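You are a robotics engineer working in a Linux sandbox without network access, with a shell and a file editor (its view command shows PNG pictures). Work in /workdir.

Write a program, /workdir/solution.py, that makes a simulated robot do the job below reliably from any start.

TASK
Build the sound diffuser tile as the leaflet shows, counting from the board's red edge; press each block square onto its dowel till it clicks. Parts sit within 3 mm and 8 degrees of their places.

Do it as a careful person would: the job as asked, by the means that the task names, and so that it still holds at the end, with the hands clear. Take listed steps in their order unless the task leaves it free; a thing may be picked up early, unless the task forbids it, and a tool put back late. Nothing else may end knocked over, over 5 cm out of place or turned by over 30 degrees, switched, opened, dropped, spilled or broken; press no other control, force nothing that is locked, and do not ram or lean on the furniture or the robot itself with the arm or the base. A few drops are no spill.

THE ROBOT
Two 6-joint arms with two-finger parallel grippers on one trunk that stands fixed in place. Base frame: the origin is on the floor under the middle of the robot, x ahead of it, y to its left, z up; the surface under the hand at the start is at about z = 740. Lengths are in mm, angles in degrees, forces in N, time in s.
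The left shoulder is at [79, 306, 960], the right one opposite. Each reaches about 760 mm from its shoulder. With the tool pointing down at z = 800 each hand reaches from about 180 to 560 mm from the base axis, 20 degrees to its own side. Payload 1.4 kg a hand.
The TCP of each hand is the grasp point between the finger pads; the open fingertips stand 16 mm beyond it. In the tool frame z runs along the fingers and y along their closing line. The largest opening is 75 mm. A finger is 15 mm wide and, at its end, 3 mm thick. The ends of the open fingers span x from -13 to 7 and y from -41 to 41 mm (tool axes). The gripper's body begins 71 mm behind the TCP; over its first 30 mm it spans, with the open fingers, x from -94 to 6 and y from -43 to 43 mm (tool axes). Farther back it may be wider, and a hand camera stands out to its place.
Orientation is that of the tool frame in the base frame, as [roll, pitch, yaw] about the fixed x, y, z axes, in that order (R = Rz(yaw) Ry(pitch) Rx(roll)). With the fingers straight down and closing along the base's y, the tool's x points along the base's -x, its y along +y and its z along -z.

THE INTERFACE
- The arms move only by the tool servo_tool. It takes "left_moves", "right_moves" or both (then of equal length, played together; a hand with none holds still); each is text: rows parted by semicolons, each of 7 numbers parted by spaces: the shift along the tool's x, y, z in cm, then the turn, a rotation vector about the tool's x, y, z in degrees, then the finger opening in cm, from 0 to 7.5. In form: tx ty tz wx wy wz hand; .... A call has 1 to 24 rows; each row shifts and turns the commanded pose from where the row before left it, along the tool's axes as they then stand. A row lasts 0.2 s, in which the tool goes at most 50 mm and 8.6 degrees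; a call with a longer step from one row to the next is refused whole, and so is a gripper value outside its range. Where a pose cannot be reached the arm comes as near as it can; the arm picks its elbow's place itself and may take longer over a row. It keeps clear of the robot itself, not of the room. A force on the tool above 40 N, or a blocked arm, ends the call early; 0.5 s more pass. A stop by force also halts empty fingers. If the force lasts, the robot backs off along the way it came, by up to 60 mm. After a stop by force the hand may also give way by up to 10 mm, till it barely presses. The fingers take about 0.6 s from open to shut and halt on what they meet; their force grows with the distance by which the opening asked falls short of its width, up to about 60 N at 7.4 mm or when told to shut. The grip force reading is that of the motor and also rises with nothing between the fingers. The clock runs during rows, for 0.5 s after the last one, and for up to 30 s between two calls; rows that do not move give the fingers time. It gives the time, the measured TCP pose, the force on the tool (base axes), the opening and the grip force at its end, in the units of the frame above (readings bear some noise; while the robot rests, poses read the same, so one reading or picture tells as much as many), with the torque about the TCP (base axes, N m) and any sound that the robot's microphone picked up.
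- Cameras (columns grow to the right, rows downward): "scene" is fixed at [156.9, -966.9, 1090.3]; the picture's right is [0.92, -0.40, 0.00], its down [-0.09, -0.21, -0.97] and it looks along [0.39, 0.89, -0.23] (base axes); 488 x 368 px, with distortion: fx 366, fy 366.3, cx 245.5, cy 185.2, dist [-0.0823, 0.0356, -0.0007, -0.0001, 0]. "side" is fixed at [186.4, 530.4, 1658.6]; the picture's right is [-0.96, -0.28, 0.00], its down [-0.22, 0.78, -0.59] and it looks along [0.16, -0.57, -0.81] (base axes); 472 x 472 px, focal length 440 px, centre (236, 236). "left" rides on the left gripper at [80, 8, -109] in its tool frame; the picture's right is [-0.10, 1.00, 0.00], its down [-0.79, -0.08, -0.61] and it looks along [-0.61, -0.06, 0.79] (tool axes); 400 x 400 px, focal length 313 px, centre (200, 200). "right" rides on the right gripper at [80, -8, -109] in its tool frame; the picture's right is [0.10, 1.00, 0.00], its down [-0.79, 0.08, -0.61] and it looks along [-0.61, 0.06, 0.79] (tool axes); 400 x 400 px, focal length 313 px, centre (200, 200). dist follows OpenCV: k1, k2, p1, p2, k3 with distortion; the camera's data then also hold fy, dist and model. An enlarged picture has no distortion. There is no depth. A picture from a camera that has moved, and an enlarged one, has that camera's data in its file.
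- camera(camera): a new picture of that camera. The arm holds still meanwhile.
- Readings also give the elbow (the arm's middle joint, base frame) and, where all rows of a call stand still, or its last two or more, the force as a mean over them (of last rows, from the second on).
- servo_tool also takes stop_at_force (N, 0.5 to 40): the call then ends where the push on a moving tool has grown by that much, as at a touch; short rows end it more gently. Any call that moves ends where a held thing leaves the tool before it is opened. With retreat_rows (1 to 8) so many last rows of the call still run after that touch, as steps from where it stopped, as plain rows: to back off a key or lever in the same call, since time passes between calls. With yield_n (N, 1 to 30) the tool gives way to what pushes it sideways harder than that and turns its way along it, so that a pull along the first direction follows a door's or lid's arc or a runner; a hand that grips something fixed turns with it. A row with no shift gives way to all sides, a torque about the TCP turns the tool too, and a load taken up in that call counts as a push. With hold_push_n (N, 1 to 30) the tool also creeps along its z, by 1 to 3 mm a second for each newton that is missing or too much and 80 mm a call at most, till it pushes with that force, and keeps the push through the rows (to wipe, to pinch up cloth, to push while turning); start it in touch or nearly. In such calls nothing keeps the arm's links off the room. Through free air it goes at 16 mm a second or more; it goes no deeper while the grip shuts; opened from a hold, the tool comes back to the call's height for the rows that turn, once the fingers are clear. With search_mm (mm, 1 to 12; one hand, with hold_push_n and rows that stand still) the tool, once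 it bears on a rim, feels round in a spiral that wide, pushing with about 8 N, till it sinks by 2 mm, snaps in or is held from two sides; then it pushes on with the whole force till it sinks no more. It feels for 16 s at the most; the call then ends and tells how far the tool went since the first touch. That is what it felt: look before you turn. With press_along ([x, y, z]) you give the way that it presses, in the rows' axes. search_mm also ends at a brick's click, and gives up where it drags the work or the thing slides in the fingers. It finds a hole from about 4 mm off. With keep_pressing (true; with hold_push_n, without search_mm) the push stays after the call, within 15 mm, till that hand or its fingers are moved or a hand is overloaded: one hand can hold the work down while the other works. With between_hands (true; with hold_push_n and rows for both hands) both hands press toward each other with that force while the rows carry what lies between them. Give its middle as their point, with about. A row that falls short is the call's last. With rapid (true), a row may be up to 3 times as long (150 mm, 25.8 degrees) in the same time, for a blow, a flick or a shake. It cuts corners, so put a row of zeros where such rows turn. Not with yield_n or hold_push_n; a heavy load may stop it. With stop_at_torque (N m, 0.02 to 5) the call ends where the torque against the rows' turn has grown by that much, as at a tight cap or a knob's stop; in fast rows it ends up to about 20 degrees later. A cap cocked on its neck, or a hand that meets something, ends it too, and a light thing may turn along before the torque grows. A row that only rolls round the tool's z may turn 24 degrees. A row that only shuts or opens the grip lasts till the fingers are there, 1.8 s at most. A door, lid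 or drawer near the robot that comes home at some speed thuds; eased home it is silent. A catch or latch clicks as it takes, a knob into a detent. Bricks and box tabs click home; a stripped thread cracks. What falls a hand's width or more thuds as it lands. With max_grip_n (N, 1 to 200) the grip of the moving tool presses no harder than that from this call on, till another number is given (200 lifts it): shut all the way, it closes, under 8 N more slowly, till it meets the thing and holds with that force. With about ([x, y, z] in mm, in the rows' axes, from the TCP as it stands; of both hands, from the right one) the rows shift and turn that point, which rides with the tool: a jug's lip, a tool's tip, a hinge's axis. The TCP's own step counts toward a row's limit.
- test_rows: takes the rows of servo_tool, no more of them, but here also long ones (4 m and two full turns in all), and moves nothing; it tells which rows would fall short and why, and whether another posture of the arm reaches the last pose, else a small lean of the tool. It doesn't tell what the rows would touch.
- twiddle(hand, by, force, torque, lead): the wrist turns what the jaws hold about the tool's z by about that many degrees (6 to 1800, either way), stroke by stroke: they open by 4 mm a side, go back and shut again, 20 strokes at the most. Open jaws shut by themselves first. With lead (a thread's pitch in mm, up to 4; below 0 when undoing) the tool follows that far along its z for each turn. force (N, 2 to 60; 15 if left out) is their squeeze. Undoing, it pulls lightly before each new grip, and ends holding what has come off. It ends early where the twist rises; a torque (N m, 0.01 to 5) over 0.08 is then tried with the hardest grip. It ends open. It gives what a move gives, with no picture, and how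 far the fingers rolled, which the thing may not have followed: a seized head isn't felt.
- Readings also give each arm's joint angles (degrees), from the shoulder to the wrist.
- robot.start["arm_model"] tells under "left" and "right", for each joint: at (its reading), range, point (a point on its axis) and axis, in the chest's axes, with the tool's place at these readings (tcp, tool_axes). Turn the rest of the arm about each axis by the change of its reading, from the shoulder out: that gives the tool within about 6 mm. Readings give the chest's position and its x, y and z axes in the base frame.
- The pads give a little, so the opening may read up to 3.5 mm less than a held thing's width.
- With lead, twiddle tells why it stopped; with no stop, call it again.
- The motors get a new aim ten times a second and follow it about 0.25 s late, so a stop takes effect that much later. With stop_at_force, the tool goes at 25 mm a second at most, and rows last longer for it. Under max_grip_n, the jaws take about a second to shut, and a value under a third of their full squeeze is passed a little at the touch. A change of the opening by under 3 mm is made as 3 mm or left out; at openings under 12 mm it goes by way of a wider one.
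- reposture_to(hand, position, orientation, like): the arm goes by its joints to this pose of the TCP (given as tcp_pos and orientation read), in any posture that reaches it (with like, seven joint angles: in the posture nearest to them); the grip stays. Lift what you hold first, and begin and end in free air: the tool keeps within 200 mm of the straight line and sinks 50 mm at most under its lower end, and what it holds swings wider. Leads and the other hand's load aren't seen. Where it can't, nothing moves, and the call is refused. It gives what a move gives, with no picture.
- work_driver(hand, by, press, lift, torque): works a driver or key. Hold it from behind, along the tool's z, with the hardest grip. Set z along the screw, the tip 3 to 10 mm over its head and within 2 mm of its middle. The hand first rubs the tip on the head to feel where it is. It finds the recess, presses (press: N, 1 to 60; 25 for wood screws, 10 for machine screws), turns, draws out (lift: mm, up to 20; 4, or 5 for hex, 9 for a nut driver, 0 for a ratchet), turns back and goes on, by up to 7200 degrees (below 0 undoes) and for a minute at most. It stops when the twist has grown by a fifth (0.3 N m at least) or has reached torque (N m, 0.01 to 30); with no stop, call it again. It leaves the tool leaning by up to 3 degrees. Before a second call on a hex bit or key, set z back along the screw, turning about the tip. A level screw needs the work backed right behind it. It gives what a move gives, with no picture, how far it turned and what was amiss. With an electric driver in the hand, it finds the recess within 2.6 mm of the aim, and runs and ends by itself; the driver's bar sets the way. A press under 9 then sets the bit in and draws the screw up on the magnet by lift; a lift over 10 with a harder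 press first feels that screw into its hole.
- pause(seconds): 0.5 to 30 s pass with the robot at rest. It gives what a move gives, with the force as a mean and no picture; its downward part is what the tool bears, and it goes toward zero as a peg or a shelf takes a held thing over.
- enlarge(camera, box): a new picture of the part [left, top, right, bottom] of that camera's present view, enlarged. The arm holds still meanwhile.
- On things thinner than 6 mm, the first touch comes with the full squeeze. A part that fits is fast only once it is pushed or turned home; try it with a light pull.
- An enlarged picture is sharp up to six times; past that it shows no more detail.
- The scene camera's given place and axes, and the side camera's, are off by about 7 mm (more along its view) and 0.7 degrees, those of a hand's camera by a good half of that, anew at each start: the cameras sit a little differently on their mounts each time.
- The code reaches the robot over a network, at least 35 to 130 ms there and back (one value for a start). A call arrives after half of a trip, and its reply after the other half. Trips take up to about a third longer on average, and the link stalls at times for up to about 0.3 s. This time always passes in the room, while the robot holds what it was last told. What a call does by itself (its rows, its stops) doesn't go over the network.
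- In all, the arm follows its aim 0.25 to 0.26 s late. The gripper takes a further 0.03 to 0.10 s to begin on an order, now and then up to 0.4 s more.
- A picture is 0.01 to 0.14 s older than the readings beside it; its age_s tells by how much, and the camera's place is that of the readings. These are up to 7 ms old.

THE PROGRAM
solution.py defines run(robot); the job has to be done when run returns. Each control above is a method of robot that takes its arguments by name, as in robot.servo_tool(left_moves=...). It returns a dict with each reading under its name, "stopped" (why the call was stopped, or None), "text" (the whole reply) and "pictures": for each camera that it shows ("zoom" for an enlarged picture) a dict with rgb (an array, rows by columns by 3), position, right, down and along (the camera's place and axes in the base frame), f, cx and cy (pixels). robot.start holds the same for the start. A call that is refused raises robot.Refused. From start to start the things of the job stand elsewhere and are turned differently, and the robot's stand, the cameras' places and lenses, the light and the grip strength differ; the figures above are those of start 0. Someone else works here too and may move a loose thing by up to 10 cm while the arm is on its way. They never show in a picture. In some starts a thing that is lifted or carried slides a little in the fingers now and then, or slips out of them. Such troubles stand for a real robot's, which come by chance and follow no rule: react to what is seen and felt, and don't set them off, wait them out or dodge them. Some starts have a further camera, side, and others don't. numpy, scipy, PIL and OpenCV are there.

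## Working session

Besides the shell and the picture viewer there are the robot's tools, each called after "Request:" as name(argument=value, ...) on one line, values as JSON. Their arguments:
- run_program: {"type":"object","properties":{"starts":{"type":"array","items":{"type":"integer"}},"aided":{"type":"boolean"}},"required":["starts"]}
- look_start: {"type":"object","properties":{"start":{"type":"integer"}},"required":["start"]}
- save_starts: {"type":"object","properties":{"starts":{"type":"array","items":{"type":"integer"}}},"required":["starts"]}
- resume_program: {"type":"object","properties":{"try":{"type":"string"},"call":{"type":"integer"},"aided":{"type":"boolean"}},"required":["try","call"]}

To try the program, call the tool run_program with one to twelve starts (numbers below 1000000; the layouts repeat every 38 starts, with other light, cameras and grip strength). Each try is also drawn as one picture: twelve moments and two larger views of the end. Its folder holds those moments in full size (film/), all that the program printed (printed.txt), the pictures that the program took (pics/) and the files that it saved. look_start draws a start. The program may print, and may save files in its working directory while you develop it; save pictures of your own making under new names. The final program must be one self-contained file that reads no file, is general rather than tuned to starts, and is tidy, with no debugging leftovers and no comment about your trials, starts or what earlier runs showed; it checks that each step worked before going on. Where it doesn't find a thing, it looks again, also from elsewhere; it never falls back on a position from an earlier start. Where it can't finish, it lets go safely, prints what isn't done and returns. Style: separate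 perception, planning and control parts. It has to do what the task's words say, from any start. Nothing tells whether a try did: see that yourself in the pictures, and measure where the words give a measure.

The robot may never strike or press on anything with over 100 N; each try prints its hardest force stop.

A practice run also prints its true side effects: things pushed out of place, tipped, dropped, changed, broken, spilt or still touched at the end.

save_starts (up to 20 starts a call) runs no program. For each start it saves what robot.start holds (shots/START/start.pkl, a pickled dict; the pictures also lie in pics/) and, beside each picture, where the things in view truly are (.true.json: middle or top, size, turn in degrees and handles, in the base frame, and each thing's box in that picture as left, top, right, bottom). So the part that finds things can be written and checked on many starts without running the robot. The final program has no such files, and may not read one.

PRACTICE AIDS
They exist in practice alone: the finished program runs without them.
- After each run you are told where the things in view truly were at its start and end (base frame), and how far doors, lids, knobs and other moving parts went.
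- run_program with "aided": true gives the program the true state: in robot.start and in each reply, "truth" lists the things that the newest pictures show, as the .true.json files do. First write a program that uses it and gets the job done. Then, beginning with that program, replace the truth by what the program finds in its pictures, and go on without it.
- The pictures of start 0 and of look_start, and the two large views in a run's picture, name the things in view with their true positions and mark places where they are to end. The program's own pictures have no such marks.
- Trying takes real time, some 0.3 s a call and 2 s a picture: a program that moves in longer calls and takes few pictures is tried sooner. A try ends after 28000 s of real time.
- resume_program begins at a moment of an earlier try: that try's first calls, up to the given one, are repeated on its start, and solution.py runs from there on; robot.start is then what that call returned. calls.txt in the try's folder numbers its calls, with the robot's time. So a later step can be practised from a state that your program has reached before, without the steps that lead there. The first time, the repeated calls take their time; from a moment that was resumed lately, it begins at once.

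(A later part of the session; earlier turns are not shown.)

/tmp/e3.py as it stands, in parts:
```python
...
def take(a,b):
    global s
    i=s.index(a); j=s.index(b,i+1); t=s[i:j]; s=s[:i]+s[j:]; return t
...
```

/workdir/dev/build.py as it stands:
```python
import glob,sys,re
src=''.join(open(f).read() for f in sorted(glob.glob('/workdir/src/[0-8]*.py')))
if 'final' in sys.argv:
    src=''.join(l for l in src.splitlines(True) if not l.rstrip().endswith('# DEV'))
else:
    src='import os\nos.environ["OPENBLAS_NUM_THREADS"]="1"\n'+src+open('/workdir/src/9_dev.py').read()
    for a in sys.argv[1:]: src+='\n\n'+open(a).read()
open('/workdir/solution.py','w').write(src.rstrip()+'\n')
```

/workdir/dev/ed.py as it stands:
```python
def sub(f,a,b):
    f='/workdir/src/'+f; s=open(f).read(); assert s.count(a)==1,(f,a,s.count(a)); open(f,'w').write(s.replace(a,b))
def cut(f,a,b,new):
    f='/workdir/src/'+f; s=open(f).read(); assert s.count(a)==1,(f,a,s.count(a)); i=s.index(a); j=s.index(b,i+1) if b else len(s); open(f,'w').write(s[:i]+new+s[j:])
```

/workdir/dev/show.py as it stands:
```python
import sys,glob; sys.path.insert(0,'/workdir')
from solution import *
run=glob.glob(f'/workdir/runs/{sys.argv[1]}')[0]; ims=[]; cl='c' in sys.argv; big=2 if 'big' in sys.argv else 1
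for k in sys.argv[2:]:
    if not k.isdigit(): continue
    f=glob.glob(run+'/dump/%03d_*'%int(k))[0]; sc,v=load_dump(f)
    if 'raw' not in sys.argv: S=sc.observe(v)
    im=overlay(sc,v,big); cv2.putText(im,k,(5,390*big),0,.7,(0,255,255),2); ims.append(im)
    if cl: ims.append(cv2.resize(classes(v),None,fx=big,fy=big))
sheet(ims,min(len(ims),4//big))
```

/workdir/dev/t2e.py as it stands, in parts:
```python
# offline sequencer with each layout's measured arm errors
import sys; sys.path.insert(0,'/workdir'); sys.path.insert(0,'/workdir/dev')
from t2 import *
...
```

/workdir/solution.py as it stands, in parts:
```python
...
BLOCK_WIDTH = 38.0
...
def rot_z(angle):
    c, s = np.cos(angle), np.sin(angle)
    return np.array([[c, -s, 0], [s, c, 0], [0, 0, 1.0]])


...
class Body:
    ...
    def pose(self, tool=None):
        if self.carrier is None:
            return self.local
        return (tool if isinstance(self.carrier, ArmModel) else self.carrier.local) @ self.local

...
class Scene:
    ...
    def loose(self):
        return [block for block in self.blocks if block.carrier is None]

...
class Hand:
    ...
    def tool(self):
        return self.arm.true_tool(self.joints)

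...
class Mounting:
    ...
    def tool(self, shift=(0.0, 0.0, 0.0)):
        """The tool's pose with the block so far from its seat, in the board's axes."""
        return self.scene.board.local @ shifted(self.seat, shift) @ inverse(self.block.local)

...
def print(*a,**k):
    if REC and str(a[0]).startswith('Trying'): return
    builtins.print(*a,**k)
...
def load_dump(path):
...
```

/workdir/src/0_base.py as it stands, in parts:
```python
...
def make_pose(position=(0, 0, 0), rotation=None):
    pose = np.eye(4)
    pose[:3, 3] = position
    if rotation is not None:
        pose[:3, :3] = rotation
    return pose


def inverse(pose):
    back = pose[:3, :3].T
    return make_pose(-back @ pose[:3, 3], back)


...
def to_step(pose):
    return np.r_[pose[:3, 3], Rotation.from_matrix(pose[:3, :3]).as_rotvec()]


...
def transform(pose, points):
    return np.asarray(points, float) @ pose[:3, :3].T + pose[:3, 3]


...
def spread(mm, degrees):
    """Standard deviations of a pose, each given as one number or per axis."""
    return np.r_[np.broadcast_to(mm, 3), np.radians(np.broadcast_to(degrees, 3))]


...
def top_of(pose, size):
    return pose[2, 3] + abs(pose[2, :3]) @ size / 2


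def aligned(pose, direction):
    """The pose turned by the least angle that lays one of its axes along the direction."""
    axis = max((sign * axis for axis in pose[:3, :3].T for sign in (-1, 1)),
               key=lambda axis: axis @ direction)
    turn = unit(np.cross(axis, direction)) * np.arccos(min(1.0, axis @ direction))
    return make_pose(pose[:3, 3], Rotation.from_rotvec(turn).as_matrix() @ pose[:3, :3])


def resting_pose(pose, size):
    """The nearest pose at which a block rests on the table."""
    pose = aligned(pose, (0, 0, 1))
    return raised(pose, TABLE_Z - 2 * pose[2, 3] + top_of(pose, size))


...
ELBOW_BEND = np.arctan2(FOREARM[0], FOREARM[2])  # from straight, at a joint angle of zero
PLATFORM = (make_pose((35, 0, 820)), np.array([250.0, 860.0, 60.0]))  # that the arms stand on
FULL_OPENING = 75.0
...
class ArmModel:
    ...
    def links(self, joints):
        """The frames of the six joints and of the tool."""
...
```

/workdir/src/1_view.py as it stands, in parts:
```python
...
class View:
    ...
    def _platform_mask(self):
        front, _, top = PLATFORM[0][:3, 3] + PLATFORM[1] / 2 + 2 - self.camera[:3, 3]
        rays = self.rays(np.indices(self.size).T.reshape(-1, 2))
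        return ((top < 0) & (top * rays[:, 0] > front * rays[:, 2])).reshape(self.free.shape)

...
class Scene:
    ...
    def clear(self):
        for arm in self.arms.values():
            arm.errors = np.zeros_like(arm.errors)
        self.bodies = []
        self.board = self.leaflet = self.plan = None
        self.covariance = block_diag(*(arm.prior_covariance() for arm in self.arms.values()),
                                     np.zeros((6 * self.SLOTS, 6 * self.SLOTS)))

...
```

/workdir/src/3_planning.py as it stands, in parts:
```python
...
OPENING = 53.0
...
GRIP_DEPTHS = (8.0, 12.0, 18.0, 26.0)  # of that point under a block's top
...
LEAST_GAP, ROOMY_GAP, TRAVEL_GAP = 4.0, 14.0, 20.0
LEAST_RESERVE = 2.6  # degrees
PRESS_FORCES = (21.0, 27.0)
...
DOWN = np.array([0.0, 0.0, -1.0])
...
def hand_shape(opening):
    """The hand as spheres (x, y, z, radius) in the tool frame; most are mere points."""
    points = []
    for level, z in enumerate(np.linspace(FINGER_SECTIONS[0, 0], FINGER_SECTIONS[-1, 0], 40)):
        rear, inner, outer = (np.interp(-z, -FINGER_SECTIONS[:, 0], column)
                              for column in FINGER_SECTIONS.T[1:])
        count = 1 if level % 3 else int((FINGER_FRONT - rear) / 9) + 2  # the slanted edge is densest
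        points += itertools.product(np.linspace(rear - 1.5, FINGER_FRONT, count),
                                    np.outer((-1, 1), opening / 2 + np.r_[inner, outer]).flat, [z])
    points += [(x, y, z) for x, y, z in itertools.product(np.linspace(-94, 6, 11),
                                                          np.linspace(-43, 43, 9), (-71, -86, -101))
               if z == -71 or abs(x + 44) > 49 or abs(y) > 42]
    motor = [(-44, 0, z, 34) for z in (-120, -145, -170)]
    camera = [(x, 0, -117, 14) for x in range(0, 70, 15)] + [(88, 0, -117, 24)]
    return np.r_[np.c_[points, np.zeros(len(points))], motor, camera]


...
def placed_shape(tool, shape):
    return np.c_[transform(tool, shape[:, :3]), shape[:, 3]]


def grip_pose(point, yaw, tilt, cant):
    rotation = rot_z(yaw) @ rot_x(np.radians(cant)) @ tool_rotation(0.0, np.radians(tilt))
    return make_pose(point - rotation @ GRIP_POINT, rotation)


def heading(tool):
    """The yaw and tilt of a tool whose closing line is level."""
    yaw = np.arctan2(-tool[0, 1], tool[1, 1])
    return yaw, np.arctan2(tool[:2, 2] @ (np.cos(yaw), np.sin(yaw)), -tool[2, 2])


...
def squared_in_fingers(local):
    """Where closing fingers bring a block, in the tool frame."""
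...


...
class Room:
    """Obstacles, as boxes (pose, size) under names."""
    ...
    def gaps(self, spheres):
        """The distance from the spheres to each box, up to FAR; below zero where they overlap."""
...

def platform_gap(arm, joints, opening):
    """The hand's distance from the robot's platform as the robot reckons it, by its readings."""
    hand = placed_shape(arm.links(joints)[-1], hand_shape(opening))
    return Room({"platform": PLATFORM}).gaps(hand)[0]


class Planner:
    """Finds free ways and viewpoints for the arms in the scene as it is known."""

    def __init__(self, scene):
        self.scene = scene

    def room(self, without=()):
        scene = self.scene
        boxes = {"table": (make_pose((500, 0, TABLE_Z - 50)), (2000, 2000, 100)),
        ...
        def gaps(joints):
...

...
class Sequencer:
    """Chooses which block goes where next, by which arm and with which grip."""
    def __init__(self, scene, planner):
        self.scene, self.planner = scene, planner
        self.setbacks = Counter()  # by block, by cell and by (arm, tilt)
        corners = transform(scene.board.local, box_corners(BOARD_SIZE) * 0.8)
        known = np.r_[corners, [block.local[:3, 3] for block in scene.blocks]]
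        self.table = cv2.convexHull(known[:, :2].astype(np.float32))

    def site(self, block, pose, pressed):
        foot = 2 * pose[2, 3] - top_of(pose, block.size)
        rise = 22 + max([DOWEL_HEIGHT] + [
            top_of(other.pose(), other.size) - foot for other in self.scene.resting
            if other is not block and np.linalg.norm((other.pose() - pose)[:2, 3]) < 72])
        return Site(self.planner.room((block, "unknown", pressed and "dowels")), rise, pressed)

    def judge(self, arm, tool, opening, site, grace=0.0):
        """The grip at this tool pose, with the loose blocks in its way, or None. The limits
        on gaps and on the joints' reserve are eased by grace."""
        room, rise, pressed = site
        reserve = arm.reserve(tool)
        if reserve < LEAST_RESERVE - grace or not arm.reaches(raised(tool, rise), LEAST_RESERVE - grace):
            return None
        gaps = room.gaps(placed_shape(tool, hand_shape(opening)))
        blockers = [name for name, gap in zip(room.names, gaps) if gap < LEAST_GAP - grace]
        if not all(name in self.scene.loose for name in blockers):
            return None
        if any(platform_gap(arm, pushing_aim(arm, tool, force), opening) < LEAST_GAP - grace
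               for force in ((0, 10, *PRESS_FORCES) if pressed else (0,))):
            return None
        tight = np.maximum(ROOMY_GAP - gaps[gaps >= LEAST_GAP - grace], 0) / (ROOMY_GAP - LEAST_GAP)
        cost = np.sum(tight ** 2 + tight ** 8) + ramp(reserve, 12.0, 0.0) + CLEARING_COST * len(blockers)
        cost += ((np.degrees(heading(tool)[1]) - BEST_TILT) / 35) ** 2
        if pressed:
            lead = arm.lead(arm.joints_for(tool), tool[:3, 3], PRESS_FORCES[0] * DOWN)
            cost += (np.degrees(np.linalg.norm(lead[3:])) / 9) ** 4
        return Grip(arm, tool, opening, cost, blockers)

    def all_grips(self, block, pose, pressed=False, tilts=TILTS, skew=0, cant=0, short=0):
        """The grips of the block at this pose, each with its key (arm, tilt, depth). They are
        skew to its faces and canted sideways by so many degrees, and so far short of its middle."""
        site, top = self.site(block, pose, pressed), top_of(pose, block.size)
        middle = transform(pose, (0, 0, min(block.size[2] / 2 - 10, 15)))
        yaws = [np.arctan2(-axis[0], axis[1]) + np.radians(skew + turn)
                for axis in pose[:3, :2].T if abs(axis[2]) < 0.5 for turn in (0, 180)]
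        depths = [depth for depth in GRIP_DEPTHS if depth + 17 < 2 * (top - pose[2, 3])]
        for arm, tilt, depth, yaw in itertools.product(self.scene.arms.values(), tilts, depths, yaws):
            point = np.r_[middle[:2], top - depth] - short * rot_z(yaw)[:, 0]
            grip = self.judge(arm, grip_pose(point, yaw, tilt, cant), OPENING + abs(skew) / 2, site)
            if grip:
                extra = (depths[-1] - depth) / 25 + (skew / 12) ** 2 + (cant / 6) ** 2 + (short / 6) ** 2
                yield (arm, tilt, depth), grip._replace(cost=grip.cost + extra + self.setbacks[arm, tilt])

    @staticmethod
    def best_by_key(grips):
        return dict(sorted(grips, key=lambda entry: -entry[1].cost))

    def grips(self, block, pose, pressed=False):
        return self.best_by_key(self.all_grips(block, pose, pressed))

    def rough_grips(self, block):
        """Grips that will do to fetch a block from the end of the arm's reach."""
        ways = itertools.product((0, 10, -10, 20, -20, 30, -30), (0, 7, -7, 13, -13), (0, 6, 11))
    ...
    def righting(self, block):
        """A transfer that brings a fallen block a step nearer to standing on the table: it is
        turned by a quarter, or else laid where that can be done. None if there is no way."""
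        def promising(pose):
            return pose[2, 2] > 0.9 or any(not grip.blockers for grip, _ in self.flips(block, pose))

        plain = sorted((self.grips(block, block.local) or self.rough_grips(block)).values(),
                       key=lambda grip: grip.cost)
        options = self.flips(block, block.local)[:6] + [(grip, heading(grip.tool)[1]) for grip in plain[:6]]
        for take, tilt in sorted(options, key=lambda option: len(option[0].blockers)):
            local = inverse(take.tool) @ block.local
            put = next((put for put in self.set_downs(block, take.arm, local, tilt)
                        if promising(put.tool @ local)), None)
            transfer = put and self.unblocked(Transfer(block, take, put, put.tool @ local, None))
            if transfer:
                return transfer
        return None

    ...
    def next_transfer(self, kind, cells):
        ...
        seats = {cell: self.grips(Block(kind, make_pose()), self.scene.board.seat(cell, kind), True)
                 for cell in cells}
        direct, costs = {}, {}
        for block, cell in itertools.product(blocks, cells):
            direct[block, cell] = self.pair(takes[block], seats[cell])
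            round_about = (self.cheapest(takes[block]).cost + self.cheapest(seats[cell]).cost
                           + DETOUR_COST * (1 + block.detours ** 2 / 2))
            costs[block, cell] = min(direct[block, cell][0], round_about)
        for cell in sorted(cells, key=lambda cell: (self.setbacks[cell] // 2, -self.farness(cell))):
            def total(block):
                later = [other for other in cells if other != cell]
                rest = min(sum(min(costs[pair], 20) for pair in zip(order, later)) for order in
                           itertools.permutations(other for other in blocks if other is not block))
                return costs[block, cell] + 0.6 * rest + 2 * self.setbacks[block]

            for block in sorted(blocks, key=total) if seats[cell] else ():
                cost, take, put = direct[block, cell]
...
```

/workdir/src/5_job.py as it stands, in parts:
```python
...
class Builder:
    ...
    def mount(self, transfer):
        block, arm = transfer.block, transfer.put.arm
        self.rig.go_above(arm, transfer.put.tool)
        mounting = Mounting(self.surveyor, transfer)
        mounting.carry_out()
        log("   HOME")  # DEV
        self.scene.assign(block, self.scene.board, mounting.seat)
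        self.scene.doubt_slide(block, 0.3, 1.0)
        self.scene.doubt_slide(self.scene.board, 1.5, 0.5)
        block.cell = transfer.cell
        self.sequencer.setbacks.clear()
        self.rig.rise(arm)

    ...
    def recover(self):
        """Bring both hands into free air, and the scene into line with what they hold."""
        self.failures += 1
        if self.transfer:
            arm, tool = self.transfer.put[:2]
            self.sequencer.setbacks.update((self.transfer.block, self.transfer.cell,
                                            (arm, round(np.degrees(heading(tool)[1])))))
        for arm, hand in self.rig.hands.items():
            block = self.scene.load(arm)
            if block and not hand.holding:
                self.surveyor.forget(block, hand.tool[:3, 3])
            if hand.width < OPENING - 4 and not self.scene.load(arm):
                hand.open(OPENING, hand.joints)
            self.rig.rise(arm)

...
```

```bash
cd /workdir; tail -1 /tmp/b.txt; cat > /tmp/e.py <<'E'
import sys; sys.path.insert(0,'/workdir/dev')
from ed import *
sub('0_base.py','PLATFORM = (make_pose((35, 0, 820)), np.array([250.0, 860.0, 60.0]))','PLATFORM = (make_pose((35, 0, 826)), np.array([250.0, 860.0, 72.0]))')
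sub('1_view.py','PLATFORM[1] / 2 + 2 -','PLATFORM[1] / 2 + 3 -')
sub('3_planning.py','[(88, 0, -117, 24)]','[(86, 0, -122, 20)]')
cut('3_planning.py','def platform_gap','class Planner','''def platform_gap(arm, joints, opening):
    """How far the hand is, by its readings, from where the robot keeps it off its platform."""
    hand = placed_shape(arm.links(joints)[-1], hand_shape(opening))
    return Room({"platform": PLATFORM}).gaps(hand)[0] - PLATFORM_GUARD


''')
sub('3_planning.py','LEAST_RESERVE = 2.6','PLATFORM_GUARD = 8.5\nLEAST_RESERVE = 2.6')
sub('3_planning.py','''        self.setbacks = Counter()  # by block, by cell and by (arm, tilt)
''','''        self.failed = []  # the transfers that went wrong since a block last clicked home
''')
sub('3_planning.py','''    def site(self, block, pose, pressed):''','''    def setbacks(self, thing):
        """How many of the failed transfers were of this block, or to this cell."""
        return sum(thing in (transfer.block, transfer.cell) for transfer in self.failed)

    def distrust(self, arm, tool):
        """A cost that grows with the likeness of a grip to those that failed."""
        grips = [transfer.take or transfer.put for transfer in self.failed]
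        return sum(2 * np.exp(-np.sum((to_step(inverse(grip.tool) @ tool) / spread(30, 20)) ** 2))
                   for grip in grips if grip.arm is arm)

    def site(self, block, pose, pressed):''')
sub('3_planning.py','cost=grip.cost + extra + self.setbacks[arm, tilt])','cost=grip.cost + extra)')
sub('3_planning.py','BEST_TILT) / 35) ** 2\n','BEST_TILT) / 35) ** 2 + self.distrust(arm, tool)\n')
sub('3_planning.py','self.setbacks[cell] // 2','self.setbacks(cell) // 2')
sub('3_planning.py','2 * self.setbacks[block]','2 * self.setbacks(block)')
sub('5_job.py','self.sequencer.setbacks.clear()','self.sequencer.failed.clear()')
cut('5_job.py','''            arm, tool = self.transfer.put[:2]
            self.sequencer.setbacks''','        for arm, hand in self.rig.hands.items():','''            self.sequencer.failed.append(self.transfer)
''')
E
python3 /tmp/e.py; python3 dev/build.py; (python3 dev/t2e.py 35 16 1 3 29 13 2 33 34 8 21 24 32 31 > /tmp/a.txt 2>&1 &) ; grep -n "SETBACK\|MOVED\|TRANSFER" runs/030_start16/log.txt | tail -12 | cut -c1-200; tail -12 runs/030_start16/log.txt | cut -c1-200; ls runs/030_start16/dump | tail -14; cat dev/t8.py; sed -n 175,360p src/2_find.py
```

```text
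37 16 *gL50 t47/19.7
106:TRANSFER 369.4 198 orange block [239.5 243.6] left [-74.1  15. ] (2, 0) [-1.5 15. ]
126:TRANSFER 434.3 231 orange block [451.2 180.2] left [-103.2   15. ] (3, 1) [-91.3  15. ]
147:TRANSFER 485.7 260 purple block [450.3 115.7] left [-5.2 15. ] (0, 0) [-91.3  15. ]
162:TRANSFER 534.8 287 purple block [ 305.4 -349.9] right [-9.6  8. ] (1, 3) [-1.1  8. ]
181:TRANSFER 592.4 320 purple block [355.6 187.3] left [-68.6  15. ] (2, 2) [-1.3 15. ]
202:TRANSFER 652.4 354 grey block [ 438.1 -237.8] right [39.6 15. ] (0, 2) [88.7 15. ]
207:MOVED 363 674.4 grey block [474.0, -190.0, 785.0] 26.0 61
209:MOVED 364 675.2 grey block [457.0, -175.0, 766.0] -39.0 90
210:SETBACK 675.2 364 the block slipped from the right hand
221:TRANSFER 689.9 375 grey block [ 491.2 -341.3] right [65.4  8. ] (0, 2) [88.7  8. ]
243:TRANSFER 762.6 409 grey block [481.5 241.5] left [67.9 28. ] (1, 1) [-91.5  28. ]
272:TRANSFER 837.6 449 grey block [376.2 256.3] left [-3.5 15. ] (3, 0) [-1. 15.]
   see 121 call 462 BAD purple (2, 2) [344.1 -47.4 800. ] 2844 0.43 22 0.45 ([344.0, -44.0, 800.0], 0)
   sight [ -1.    2.2 106.1] tile 243 0.87
   see 122 call 464 BAD purple (2, 2) [343.4 -48.1 800. ] 2601 0.32 15 0.47 ([344.0, -44.0, 800.0], 0)
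   sight [-2.   6.1 56.1] tile 267 0.91
   settle 3 [ 0.3 -0.1 -1.9] [-0.8 -2.4  4.1]
   gate [-2.2 -2.2 55. ] [-1.   2.  -9.6]
   see 123 call 470 BAD purple (2, 2) [344.  -47.1 800. ] 1719 0.32 10 0.40 ([344.0, -44.0, 800.0], 0)
   sight [-1.3 -0.  16. ] tile 252 0.92
   settle 0 [-1.3 -0.  -2. ] [-0.4 -2.3  4.7]
   thread 4.0 [-1.7 -0.4  4. ]
   pressed 21.0 True [2.9, -1.9, 23.0] [ 0.7  0.9 -0.1]
   HOME
112_before.pkl
113_before.pkl
114_before.pkl
115_before.pkl
116_before.pkl
117_before.pkl
118_before.pkl
119_before.pkl
120_before.pkl
121_before.pkl
122_before.pkl
123_before.pkl
124_stuck.pkl
125_before.pkl
# missing-block search on the hint dumps of runs
import sys,glob,re; sys.path.insert(0,'/workdir')
import solution as S
from solution import *
ims=[]; L=[]; S.log=lambda *a:L.append(a)
for run in sys.argv[1:]:
    fs=sorted(glob.glob(run+'/dump/*_hint.pkl')); groups=[]
    for f in fs:
        k=int(f.split('/')[-1][:3])
        if groups and k==groups[-1][-1][0]+1: groups[-1].append((k,f))
        else: groups.append([(k,f)])
    for g in groups[:3]:
        try: sc,_=load_dump(g[-1][1])
        except Exception as e: print(run,e); continue
        views=[]; T=[]
        for k,f in g:
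            d=pickle.load(open(f,'rb')); v=View(sc.arms[d['side']],d['picture'],d['opening']); v.tool,v.camera=d['poses']; v.truth=d['truth']; views.append(v); T+=v.truth or []
        old=list(sc.blocks); t=time.time(); L.clear(); find_blocks(sc,views,(),True)
        print(run[5:],g[0][0],'%.0fs'%(time.time()-t),'complete' if sc.complete else 'INCOMPLETE',[a[3] if a[0]=='guess' else ' '.join(map(str,a[2:])) for a in L])
        for b in sc.blocks:
            if b not in old:
                views[0].truth=T; t=truth_of(b,views[0]); print('    ',b,b.local[:3,3],'tilt %.0f'%np.degrees(np.arccos(b.local[2,2])),t and (t['centre'],t['tilt']))
                v=max(views,key=lambda v:in_sight(sc,v,transform(b.local,box_corners(b.size)),b).sum()); ims.append(overlay(sc,v))
if ims: sheet(ims[:12],4)
            explained += (labels == index) * ramp(own, 0.1, 0.5)
    unknown = view.free * (1 - explained)
    return unknown, unknown * ramp(view.colours[..., colour], 0.1, 0.5)


def best_places(scene, score, scale, least, most):
    """The highest peaks of a score over the work area, within reach: (index, place) each."""
    places = WORK_ORIGIN + scale * np.dstack(np.indices(score.shape)[::-1])
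    score = score * (places[..., 0] > NEAREST_X) * np.any(
        [np.linalg.norm(places - arm.foot[:2, 3], axis=2) < FARTHEST for arm in scene.arms.values()], axis=0)
    peaks = []
    while len(peaks) < most and score.max() >= least:
        spot = cv2.minMaxLoc(score)[3]
        peaks.append((spot[::-1], places[spot[::-1]]))
        cv2.circle(score, spot, int(30 / scale), 0, -1)
    return peaks


def standing_guesses(scene, layers, kind):
    """Poses at which a block that stands on the table would explain left-over pixels."""
    scale, height = 2.0, BLOCK_HEIGHTS[kind]
    votes = seen = 0
    for view, (unknown, tinted) in layers.items():
        top = flatten_level(view, np.dstack([tinted, unknown]), TABLE_Z + height, scale)
        below = np.maximum(*(flatten_level(view, unknown - tinted, TABLE_Z + share * height, scale)
                             for share in (0.15, 0.55)))
        votes, seen = votes + top[..., 0] * (1 - 0.6 * below), seen + top[..., 1]
    footprint = np.float32(votes / np.maximum(seen, 1)) ** 2
    yaws, scores = np.radians(np.arange(0, 90, 10)), []
    for yaw in yaws:
        edge = np.abs(turned_grid(BLOCK_WIDTH / 2 + 22, scale, yaw)).max(axis=0) - BLOCK_WIDTH / 2
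        face, rim = edge < -1, (edge > 1) & (edge < 8)
        scores.append(correlate(footprint, face / face.sum() - rim / rim.sum()))
    turns = yaws[np.argmax(scores, axis=0)]
    return [make_pose(np.r_[place, TABLE_Z + height / 2], rot_z(turns[index]))
            for index, place in best_places(scene, np.max(scores, axis=0), scale, 0.2, 8)]


def fallen_guesses(scene, layers, kind):
    """Poses at which a block that lies or leans anyhow would explain left-over pixels."""
    scale, levels, scores = 4.0, TABLE_Z + np.arange(20, 150, 15), []
    for level in levels:
        flat = sum(flatten_level(view, np.dstack(pair), level, scale) for view, pair in layers.items())
        scores.append(cv2.blur((flat[..., 1] / (flat[..., 0] + 0.5)) ** 3, (9, 9)))
    heights = levels[np.argmax(scores, axis=0)]
    corners, guesses = box_corners((BLOCK_WIDTH, BLOCK_WIDTH, BLOCK_HEIGHTS[kind])), []
    for index, place in best_places(scene, np.max(scores, axis=0), scale, 0.15, 3):
        middle = np.r_[place, heights[index]]
        views = sorted((view for view in layers if view.shows(view.project(middle))),
                       key=lambda view: np.linalg.norm(view.camera[:3, 3] - middle))[:5]
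        poses = [make_pose(middle, turn) for turn in Rotation.random(400, random_state=0).as_matrix()]
        probes = [(view, 2.3 * layers[view][1] - layers[view][0] - 0.05, corners) for view in views]
        if probes:
            guesses.append(best_cover(poses, spread(6.0, 16.0), probes))
    return guesses


def try_block(scene, views, block):
    """Fit a supposed block to the views; returns how well it matches, 0 to 1. Nothing else
    in the scene changes."""
    before, cameras = scene.snapshot(), [(view.tool, view.camera) for view in views]
    scene.add(block)
    scene.doubt_slide(block, 5.0, 8.0)
    scene.doubt(block, block.tumbled * spread(3.0, 6.0))
    corners = transform(block.local, 0.7 * box_corners(block.size))
    worth = {view: np.sum(in_sight(scene, view, corners, block))
             / np.linalg.norm((view.camera[:3, 3] - corners[0]) * (1, 1, 0.6)) for view in views}
    best = [view for view in sorted(views, key=worth.get, reverse=True)[:4] if worth[view]]
    sightings = [scene.fit(view).get(block, UNSEEN) for view in best]
    scene.restore(before)
    for view, poses in zip(views, cameras):
        view.tool, view.camera = poses
    return sum(s.marks * s.colour * s.edges for s in sightings) / (sum(s.marks for s in sightings) + 12)


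def best_block(scene, views, kind, guess, tumbled):
    """The block that matches the views best near a guessed pose, and how well it does."""
    best = (0.0, None)
    for turn in np.radians([0, 0, 30, -30]):
        block = Block(kind, guess @ make_pose(rotation=rot_z(turn)))
        block.tumbled = tumbled
        quality = try_block(scene, views, block)
        if quality > best[0]:
            best, guess = (quality, block), block.local
        if not 0.15 < best[0] < 0.7:
            break
    log("guess", kind, guess[:2, 3], round(best[0], 2), guess[2, 2:])  # DEV
    return best


def find_blocks(scene, views, ghosts=(), tumbled=False):
    """Add to the scene the blocks seen in the views, as many as the plan needs, but none at the
    places of ghosts. The plainest come first: they explain what hides the others. Unless they
    may have tumbled, they stand on the table."""
    wanted = Counter(scene.plan.values())
    for least, kind in itertools.product((0.62, 0.56, 0.5), reversed(BLOCK_HEIGHTS)):
        missing = wanted[kind] - sum(block.kind == kind for block in scene.blocks)
        if missing <= 0 or not views:
            continue
        layers = {view: leftovers(scene, view, COLOURS.index(kind)) for view in views}
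        guesses = standing_guesses(scene, layers, kind)
        guesses += fallen_guesses(scene, layers, kind) if tumbled else []
        found = [best_block(scene, views, kind, guess, tumbled) for guess in guesses]
        for quality, block in sorted(found, key=lambda entry: -entry[0]):
            taken = [other.pose()[:3, 3] for other in scene.resting] + list(ghosts)
            if quality > least and missing and all(
                    np.linalg.norm(place - block.local[:3, 3]) > 28 for place in taken):
                scene.add(block)
                scene.doubt_slide(block, 2.0, 3.0)
                missing -= 1
                if tumbled:
                    scene.doubt(block, spread(1.5, 3.0))
                    find_hole(scene, views, block)


def hole_evidence(scene, view, block):
    """How strongly the view speaks for the block's hole being at its -z end, or (below 0) against."""
    angles = np.radians(np.arange(0, 360, 30))
    eye = transform(inverse(block.local), view.camera[:3, 3])
    end = np.array([0, 0, np.sign(eye[2]) * block.size[2] / 2])
    circle = np.c_[np.cos(angles), np.sin(angles), 0 * angles]
    points = transform(block.local, np.concatenate([end + radius * circle for radius in (1.2, 2.8, 9, 12)]))
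    facing = abs(unit(eye - end)[2])
    if facing < GRAZING or not in_sight(scene, view, points, block).all():
        return 0.0
    middle, around = np.split(view.at(view.rgb, view.project(points)).mean(axis=1), 2)
    middle, darkest, usual = np.percentile(middle, 30), *np.percentile(around, (10, 50))
    log("hole", block, end[2], round(facing, 2), round(middle / darkest, 2), round(middle / usual, 2), round(usual))  # DEV
    plain = 1 if middle > 0.9 * usual else -1 if middle < 0.85 * darkest else 0
    return plain * np.sign(end[2]) * facing * (200 / np.linalg.norm(eye)) ** 2


def find_hole(scene, views, block):
    """Turn a tumbled block end over end if its hole isn't where it was thought to be; returns
    whether that was so."""
    block.hole_evidence += sum(hole_evidence(scene, view, block) for view in views)
    if block.hole_evidence >= 0:
        return False
    scene.assign(block, None, block.local @ make_pose(rotation=rot_x(np.pi)))
    scene.doubt(block, spread(1.5, 3.0))
    block.hole_evidence *= -1
    return True


def find_load(scene, view):
    """Search for the held block, which may have slid and swung between the fingers; returns its
    pose in the tool frame if that is plainly another than before, else None."""
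    block, before, stride = scene.load(view.arm), scene.snapshot(), 4
    held, others = block.local, [body for body in scene.present(view) if body is not block]
    behind = render(view, others, stride)
    colours = view.colours[::stride, ::stride]
    alike = np.array([body.colour == block.colour for body in others] + [False])[behind.body]
    gain = np.minimum(2 * colours[..., block.colour] + colours[..., TAKEN_FOR[block.colour]] - 1, ~alike)
    gain *= view.free[::stride, ::stride] / 5

    def covered(local):
        block.local = local
        return gain[render(view, [block], stride).depth < behind.depth].sum()

    def refined(local, doubt):
        scene.assign(block, view.arm, local)
        scene.doubt(block, doubt)
        sighting = scene.fit(view, ignore=others).get(block, UNSEEN)
        result = covered(block.local) + 2 * sighting.marks * (2 * sighting.edges - 1), block.local
        scene.restore(before)
        return result

    down = -view.tool[2, :3] * (1, 0, 1)
    guesses = [make_pose(GRIP_POINT, rot_y(np.radians(swing))) @ shifted(held, slide * down - GRIP_POINT)
               for slide, swing in itertools.product(range(-8, 36, 4), range(-35, 36, 5))]
    guesses = sorted(guesses, key=covered, reverse=True)[:10]
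    score, local = max((refined(guess, spread(3.0, 4.0)) for guess in guesses), key=lambda match: match[0])
    better = score - refined(held, spread(0.3, 0.5))[0]
    if better > 8: log("load %.0f %.0f" % (score, better), to_step(local @ inverse(held)) * (1, 1, 1, 57, 57, 57))  # DEV
    return local if better > 28 and displacement(block, held, local) > 2 else None
```

```bash
cd /workdir; sed -n '205,222p' runs/030_start16/log.txt | cut -c1-200; cat > /tmp/q.py <<'E'
import sys,glob; sys.path.insert(0,'/workdir')
from solution import *
sc,v=load_dump('runs/030_start16/dump/125_before.pkl')
b=sc.loose[0]; np.set_printoptions(precision=2); print(b.local); print(sc.board.local, sc.leaflet.local)
print([t for t in v.truth if 'grey' in t['name']])
E
python3 /tmp/q.py; ls runs/030_start16/dump | grep hint; python3 dev/show.py 030_start16 big 125 $(ls runs/030_start16/dump | grep hint | tail -2 | head -1 | cut -c1-3)
```

```text
   see 96 call 360 weak Board  [363.6 -27.6 750. ] 5805 0.88 70 0.53 ([365.0, -24.0, 756.0], 0)
   settle 0 [-0.5 -0.1 -0.7] [0.2 0.  0.2]
MOVED 363 674.4 grey block [474.0, -190.0, 785.0] 26.0 61
!! 363 674.4 stopped in row 6 (right hand): the held thing left the tool; the commanded pose is now the measured one ['stopped in row 6 (right hand): the held thing left the tool; the commanded pose i
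MOVED 364 675.2 grey block [457.0, -175.0, 766.0] -39.0 90
SETBACK 675.2 364 the block slipped from the right hand
guess grey [ 676.4 -224.6] 0.27 [  1. 793.]
guess grey [ 707.  -217.6] 0.34 [  1.  792.5]
guess grey [ 425.8 -198.7] 0.3 [  1.  792.4]
guess grey [ 645.3 -229.1] 0.23 [  1.  792.4]
guess grey [ 730.2 -202. ] 0.29 [  1.  792.1]
guess grey [ 613.2 -240.8] 0.16 [  1.  791.5]
guess grey [ 456.1 -178.6] 0.88 [  0.  764.2]
guess grey [ 456.1 -178.6] 0.87 [  0.  764.2]
guess grey [ 456.  -178.9] 0.86 [ -0.  764.7]
hole grey block -52.5 0.53 0.44 0.41 56
TRANSFER 689.9 375 grey block [ 491.2 -341.3] right [65.4  8. ] (0, 2) [88.7  8. ]
   see 101 call 377 weak Board  [363.5 -27.8 750. ] 1827 0.87 29 0.34 ([365.0, -24.0, 756.0], 0)
[[   0.66   -0.41    0.63  455.31]
 [  -0.54    0.33    0.78 -178.45]
 [  -0.53   -0.85    0.    765.59]
 [   0.      0.      0.      1.  ]]
[[ -0.02   1.     0.   364.23]
 [ -1.    -0.02   0.   -27.66]
 [  0.    -0.     1.   750.  ]
 [  0.     0.     0.     1.  ]] [[ -0.     0.5   -0.87 572.96]
 [ -1.    -0.     0.   -42.67]
 [  0.     0.87   0.5  872.88]
 [  0.     0.     0.     1.  ]]
[{'name': 'grey block', 'centre': [457.0, -175.0, 766.0], 'size': [38.0, 38.0, 105.0], 'yaw': -39.0, 'tilt': 90, 'foot_top_z': [740.0, 792.0]}, {'name': 'grey block', 'centre': [385.0, -5.0, 813.0], 'size': [38.0, 38.0, 105.0], 'yaw': 179.0, 'tilt': 0, 'foot_top_z': [760.0, 865.0]}, {'name': 'grey block', 'centre': [424.0, -45.0, 813.0], 'size': [38.0, 38.0, 105.0], 'yaw': -2.0, 'tilt': 0, 'foot_top_z': [760.0, 865.0]}, {'name': 'grey block', 'centre': [306.0, 37.0, 813.0], 'size': [38.0, 38.0, 105.0], 'yaw': -1.0, 'tilt': 0, 'foot_top_z': [760.0, 865.0]}]
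097_hint.pkl
098_hint.pkl
099_hint.pkl
100_hint.pkl
```

View /workdir/view/a.png

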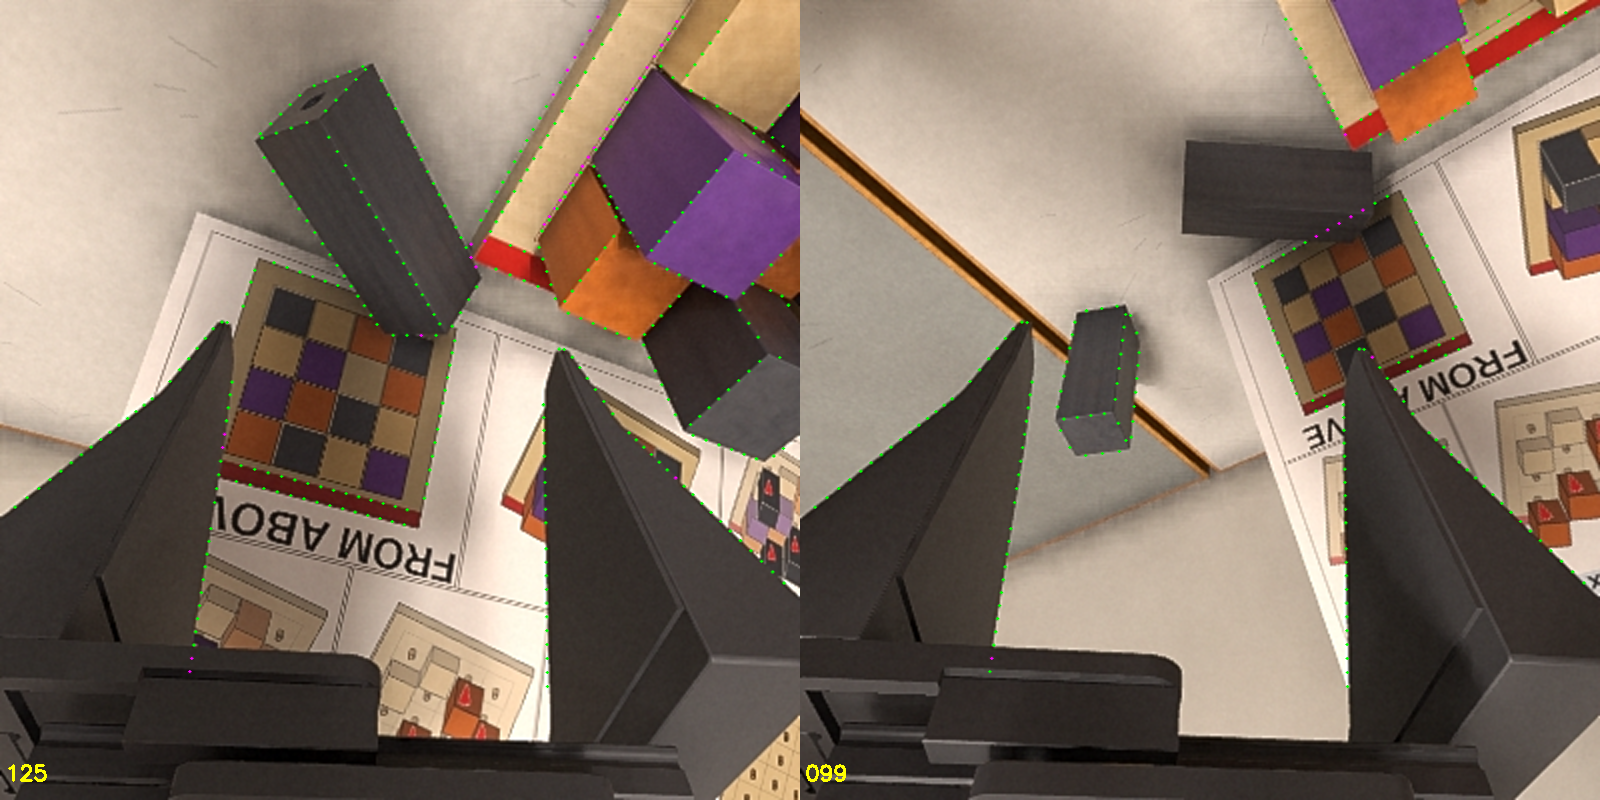

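```bash
cd /workdir; cat /tmp/a.txt; cat > /tmp/e.py <<'E'
import sys; sys.path.insert(0,'/workdir/dev')
from ed import *
sub('3_planning.py','''        yaws = [np.arctan2(-axis[0], axis[1]) + np.radians(skew + turn)
                for axis in pose[:3, :2].T if abs(axis[2]) < 0.5 for turn in (0, 180)]
''','''        closing_lines = pose[:3, :2].T if abs(pose[2, 2]) > 0.9 else [np.cross(pose[:3, 2], DOWN)]
        yaws = [np.arctan2(-line[0], line[1]) + np.radians(skew + turn)
                for line in closing_lines for turn in (0, 180)]
''')
sub('3_planning.py','''            grip = self.judge(arm, grip_pose(point, yaw, tilt, cant), OPENING + abs(skew) / 2, site)
''','''            wider = BLOCK_WIDTH * max(0.0, abs(rot_z(yaw)[:, 1] @ pose[:3, :2]).sum() - 1)
            grip = self.judge(arm, grip_pose(point, yaw, tilt, cant), OPENING + round(wider), site)
''')
sub('3_planning.py','''            local = inverse(take.tool) @ block.local
''','''            local = squared_in_fingers(inverse(take.tool) @ block.local)
''')
E
python3 /tmp/e.py; python3 dev/build.py; cat > dev/t9.py <<'E'
import sys,glob; sys.path.insert(0,'/workdir')
from solution import *
sc,v=load_dump(sys.argv[1]); sq=Sequencer(sc,Planner(sc))
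sc0,_=load_dump(sorted(glob.glob(sys.argv[1].rsplit('/',1)[0]+'/*survey*'))[-1]); sq.table=Sequencer(sc0,None).table
b=[b for b in sc.loose if not b.upright][0]
for _ in range(4):
    if b.upright: break
    t0=time.time(); t=sq.righting(b); print('%.0fs'%(time.time()-t0),t and (t.block,t.take.arm.side,np.degrees(heading(t.take.tool)),t.take.opening,t.take.tool[:3,3],t.target[:3,3],np.degrees(heading(t.put.tool))))
    if not t: break
    t.block.local=t.target
E
python3 dev/t9.py runs/030_start16/dump/125_before.pkl
```

```text
35 21 *gL40 *oL0 *oL8 *bL-10 *pL34 *oR-10 t63/10.9
16 15  t30/4.2
1 16 *gR15 t31/4.5
1s (grey block, 'right', array([50.9, 22. ]), 67.0, array([ 462.5, -169.6,  786. ]), array([ 261., -290.,  759.]), array([100. ,  21.9]))
1s (grey block, 'left', array([-80.,  50.]), 53.0, array([ 257.4, -269.3,  769.7]), array([271. , 240. , 792.5]), array([100., -40.]))
```

```bash
cd /workdir; cat > /tmp/e.py <<'E'
import sys; sys.path.insert(0,'/workdir/dev')
from ed import *
cut('3_planning.py','''        site, top = self.site(block, pose, pressed), top_of(pose, block.size)''','''    @staticmethod
    def best_by_key''','''        site = self.site(block, pose, pressed)
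        for arm, tilt, (point, yaw, depth, opening) in itertools.product(
                self.scene.arms.values(), tilts, pinches(block, pose, np.radians(skew))):
            tool = grip_pose(point - short * rot_z(yaw)[:, 0], yaw, tilt, cant)
            grip = self.judge(arm, tool, opening, site)
            if grip:
                shallow = min(GRIP_DEPTHS[-1], block.size[2] - 18) - depth
                extra = shallow / 25 + (skew / 12) ** 2 + (cant / 6) ** 2 + (short / 6) ** 2
                yield (arm, tilt, depth), grip._replace(cost=grip.cost + extra)

''')
sub('3_planning.py','''def heading(tool):''','''def pinches(block, pose, skew):
    """Where fingers that close on a level line, skew to the faces, can pinch a block at this pose:
    the point, the tool's yaw, the point's depth under the surface and the opening needed."""
    inner, up = np.array([0, 0, min(block.size[2] / 2 - 10, 15)]), pose[2, :3]
    middle, standing = transform(pose, inner), abs(up[2]) > 0.9
    top = middle[2] + np.min((block.size / 2 - inner * np.sign(up)) / (abs(up) + 1e-9))
    lines = pose[:3, :2].T if standing else [np.cross(pose[:3, 2], DOWN)]
    for line, turn, depth in itertools.product(lines, (skew, skew + np.pi), GRIP_DEPTHS):
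        yaw = np.arctan2(-line[0], line[1]) + turn
        wider = BLOCK_WIDTH * max(0.0, abs(rot_z(yaw)[:, 1] @ pose[:3, :2]).sum() - 1)
        if top - depth > foot_of(pose, block.size) + 17 and (standing or depth > 1.3 * wider):
            yield np.r_[middle[:2], top - depth], yaw, depth, OPENING + round(wider)


def heading(tool):''')
sub('0_base.py','''def aligned(''','''def foot_of(pose, size):
    return 2 * pose[2, 3] - top_of(pose, size)


def aligned(''')
sub('0_base.py','TABLE_Z - 2 * pose[2, 3] + top_of(pose, size))','TABLE_Z - foot_of(pose, size))')
sub('3_planning.py','foot = 2 * pose[2, 3] - top_of(pose, block.size)','foot = foot_of(pose, block.size)')
E
python3 /tmp/e.py; python3 dev/build.py; python3 dev/t9.py runs/030_start16/dump/125_before.pkl; cat /tmp/a.txt; ls dev exp; cat exp/e10.py
```

```text
1s (grey block, 'right', array([50.9, 45. ]), 67.0, array([ 461.2, -171.2,  766.2]), array([ 261., -290.,  759.]), array([80. , 44.9]))
1s (grey block, 'left', array([-100.,   50.]), 53.0, array([ 264.6, -269.3,  773.7]), array([231. , 150. , 792.5]), array([ -0., -40.]))
35 21 *gL40 *oL0 *oL8 *bL-10 *pL34 *oR-10 t63/10.9
16 15  t30/4.2
1 16 *gR15 t31/4.5
3 15  t31/4.6
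dev:
__pycache__
build.py
cal0.pkl
cal1.py
cal2.py
cal3.py
crop.py
ed.py
errors.pkl
feat.py
fing.py
fit0.py
h.py
h2.py
j.py
k.py
kin.py
l.py
l.sh
lab.py
lay.py
leaf.py
m.py
mont.py
n.py
plat.py
rep.py
show.py
show1.py
summ.py
t1.py
t2.py
t2e.py
t3.py
t4.py
t5.py
t6.py
t7.py
t8.py
t9.py
tile.py

exp:
common.py
e1.py
e10.py
e2.py
e3.py
e4.py
e5.py
e6.py
e7.py
e8.py
e9.py
def run(robot):
    def show(tag,r):
        T=[t for t in r.get('truth') or [] if t['centre'][2]>820 and 'orange' in t['name']]
        builtins.print(tag,r.get('clock'),r.get('right_tcp_pos'),r.get('right_orientation'),r.get('right_joint angles'),r.get('right_contact_force'),[(t['centre'],t['tilt']) for t in T], (r.get('pictures') or {}).get('right',{}).get('position'))
    show('start',robot.start)
    for i in range(8): show('cam',robot.camera(camera='right'))
    for i in range(3):
        show('pause',robot.pause(seconds=1.0)); show('cam',robot.camera(camera='right'))
```

```bash
cd /workdir; pkill -f t2e.py; cat /tmp/a.txt; (nohup python3 dev/t2e.py $(seq 0 37) > /tmp/a.txt 2>&1 &); sleep 45; cat /tmp/a.txt
```

```text
35 21 *gL40 *oL0 *oL8 *bL-10 *pL34 *oR-10 t63/10.9
16 15  t30/4.2
1 16 *gR15 t31/4.5
3 15  t31/4.6
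```

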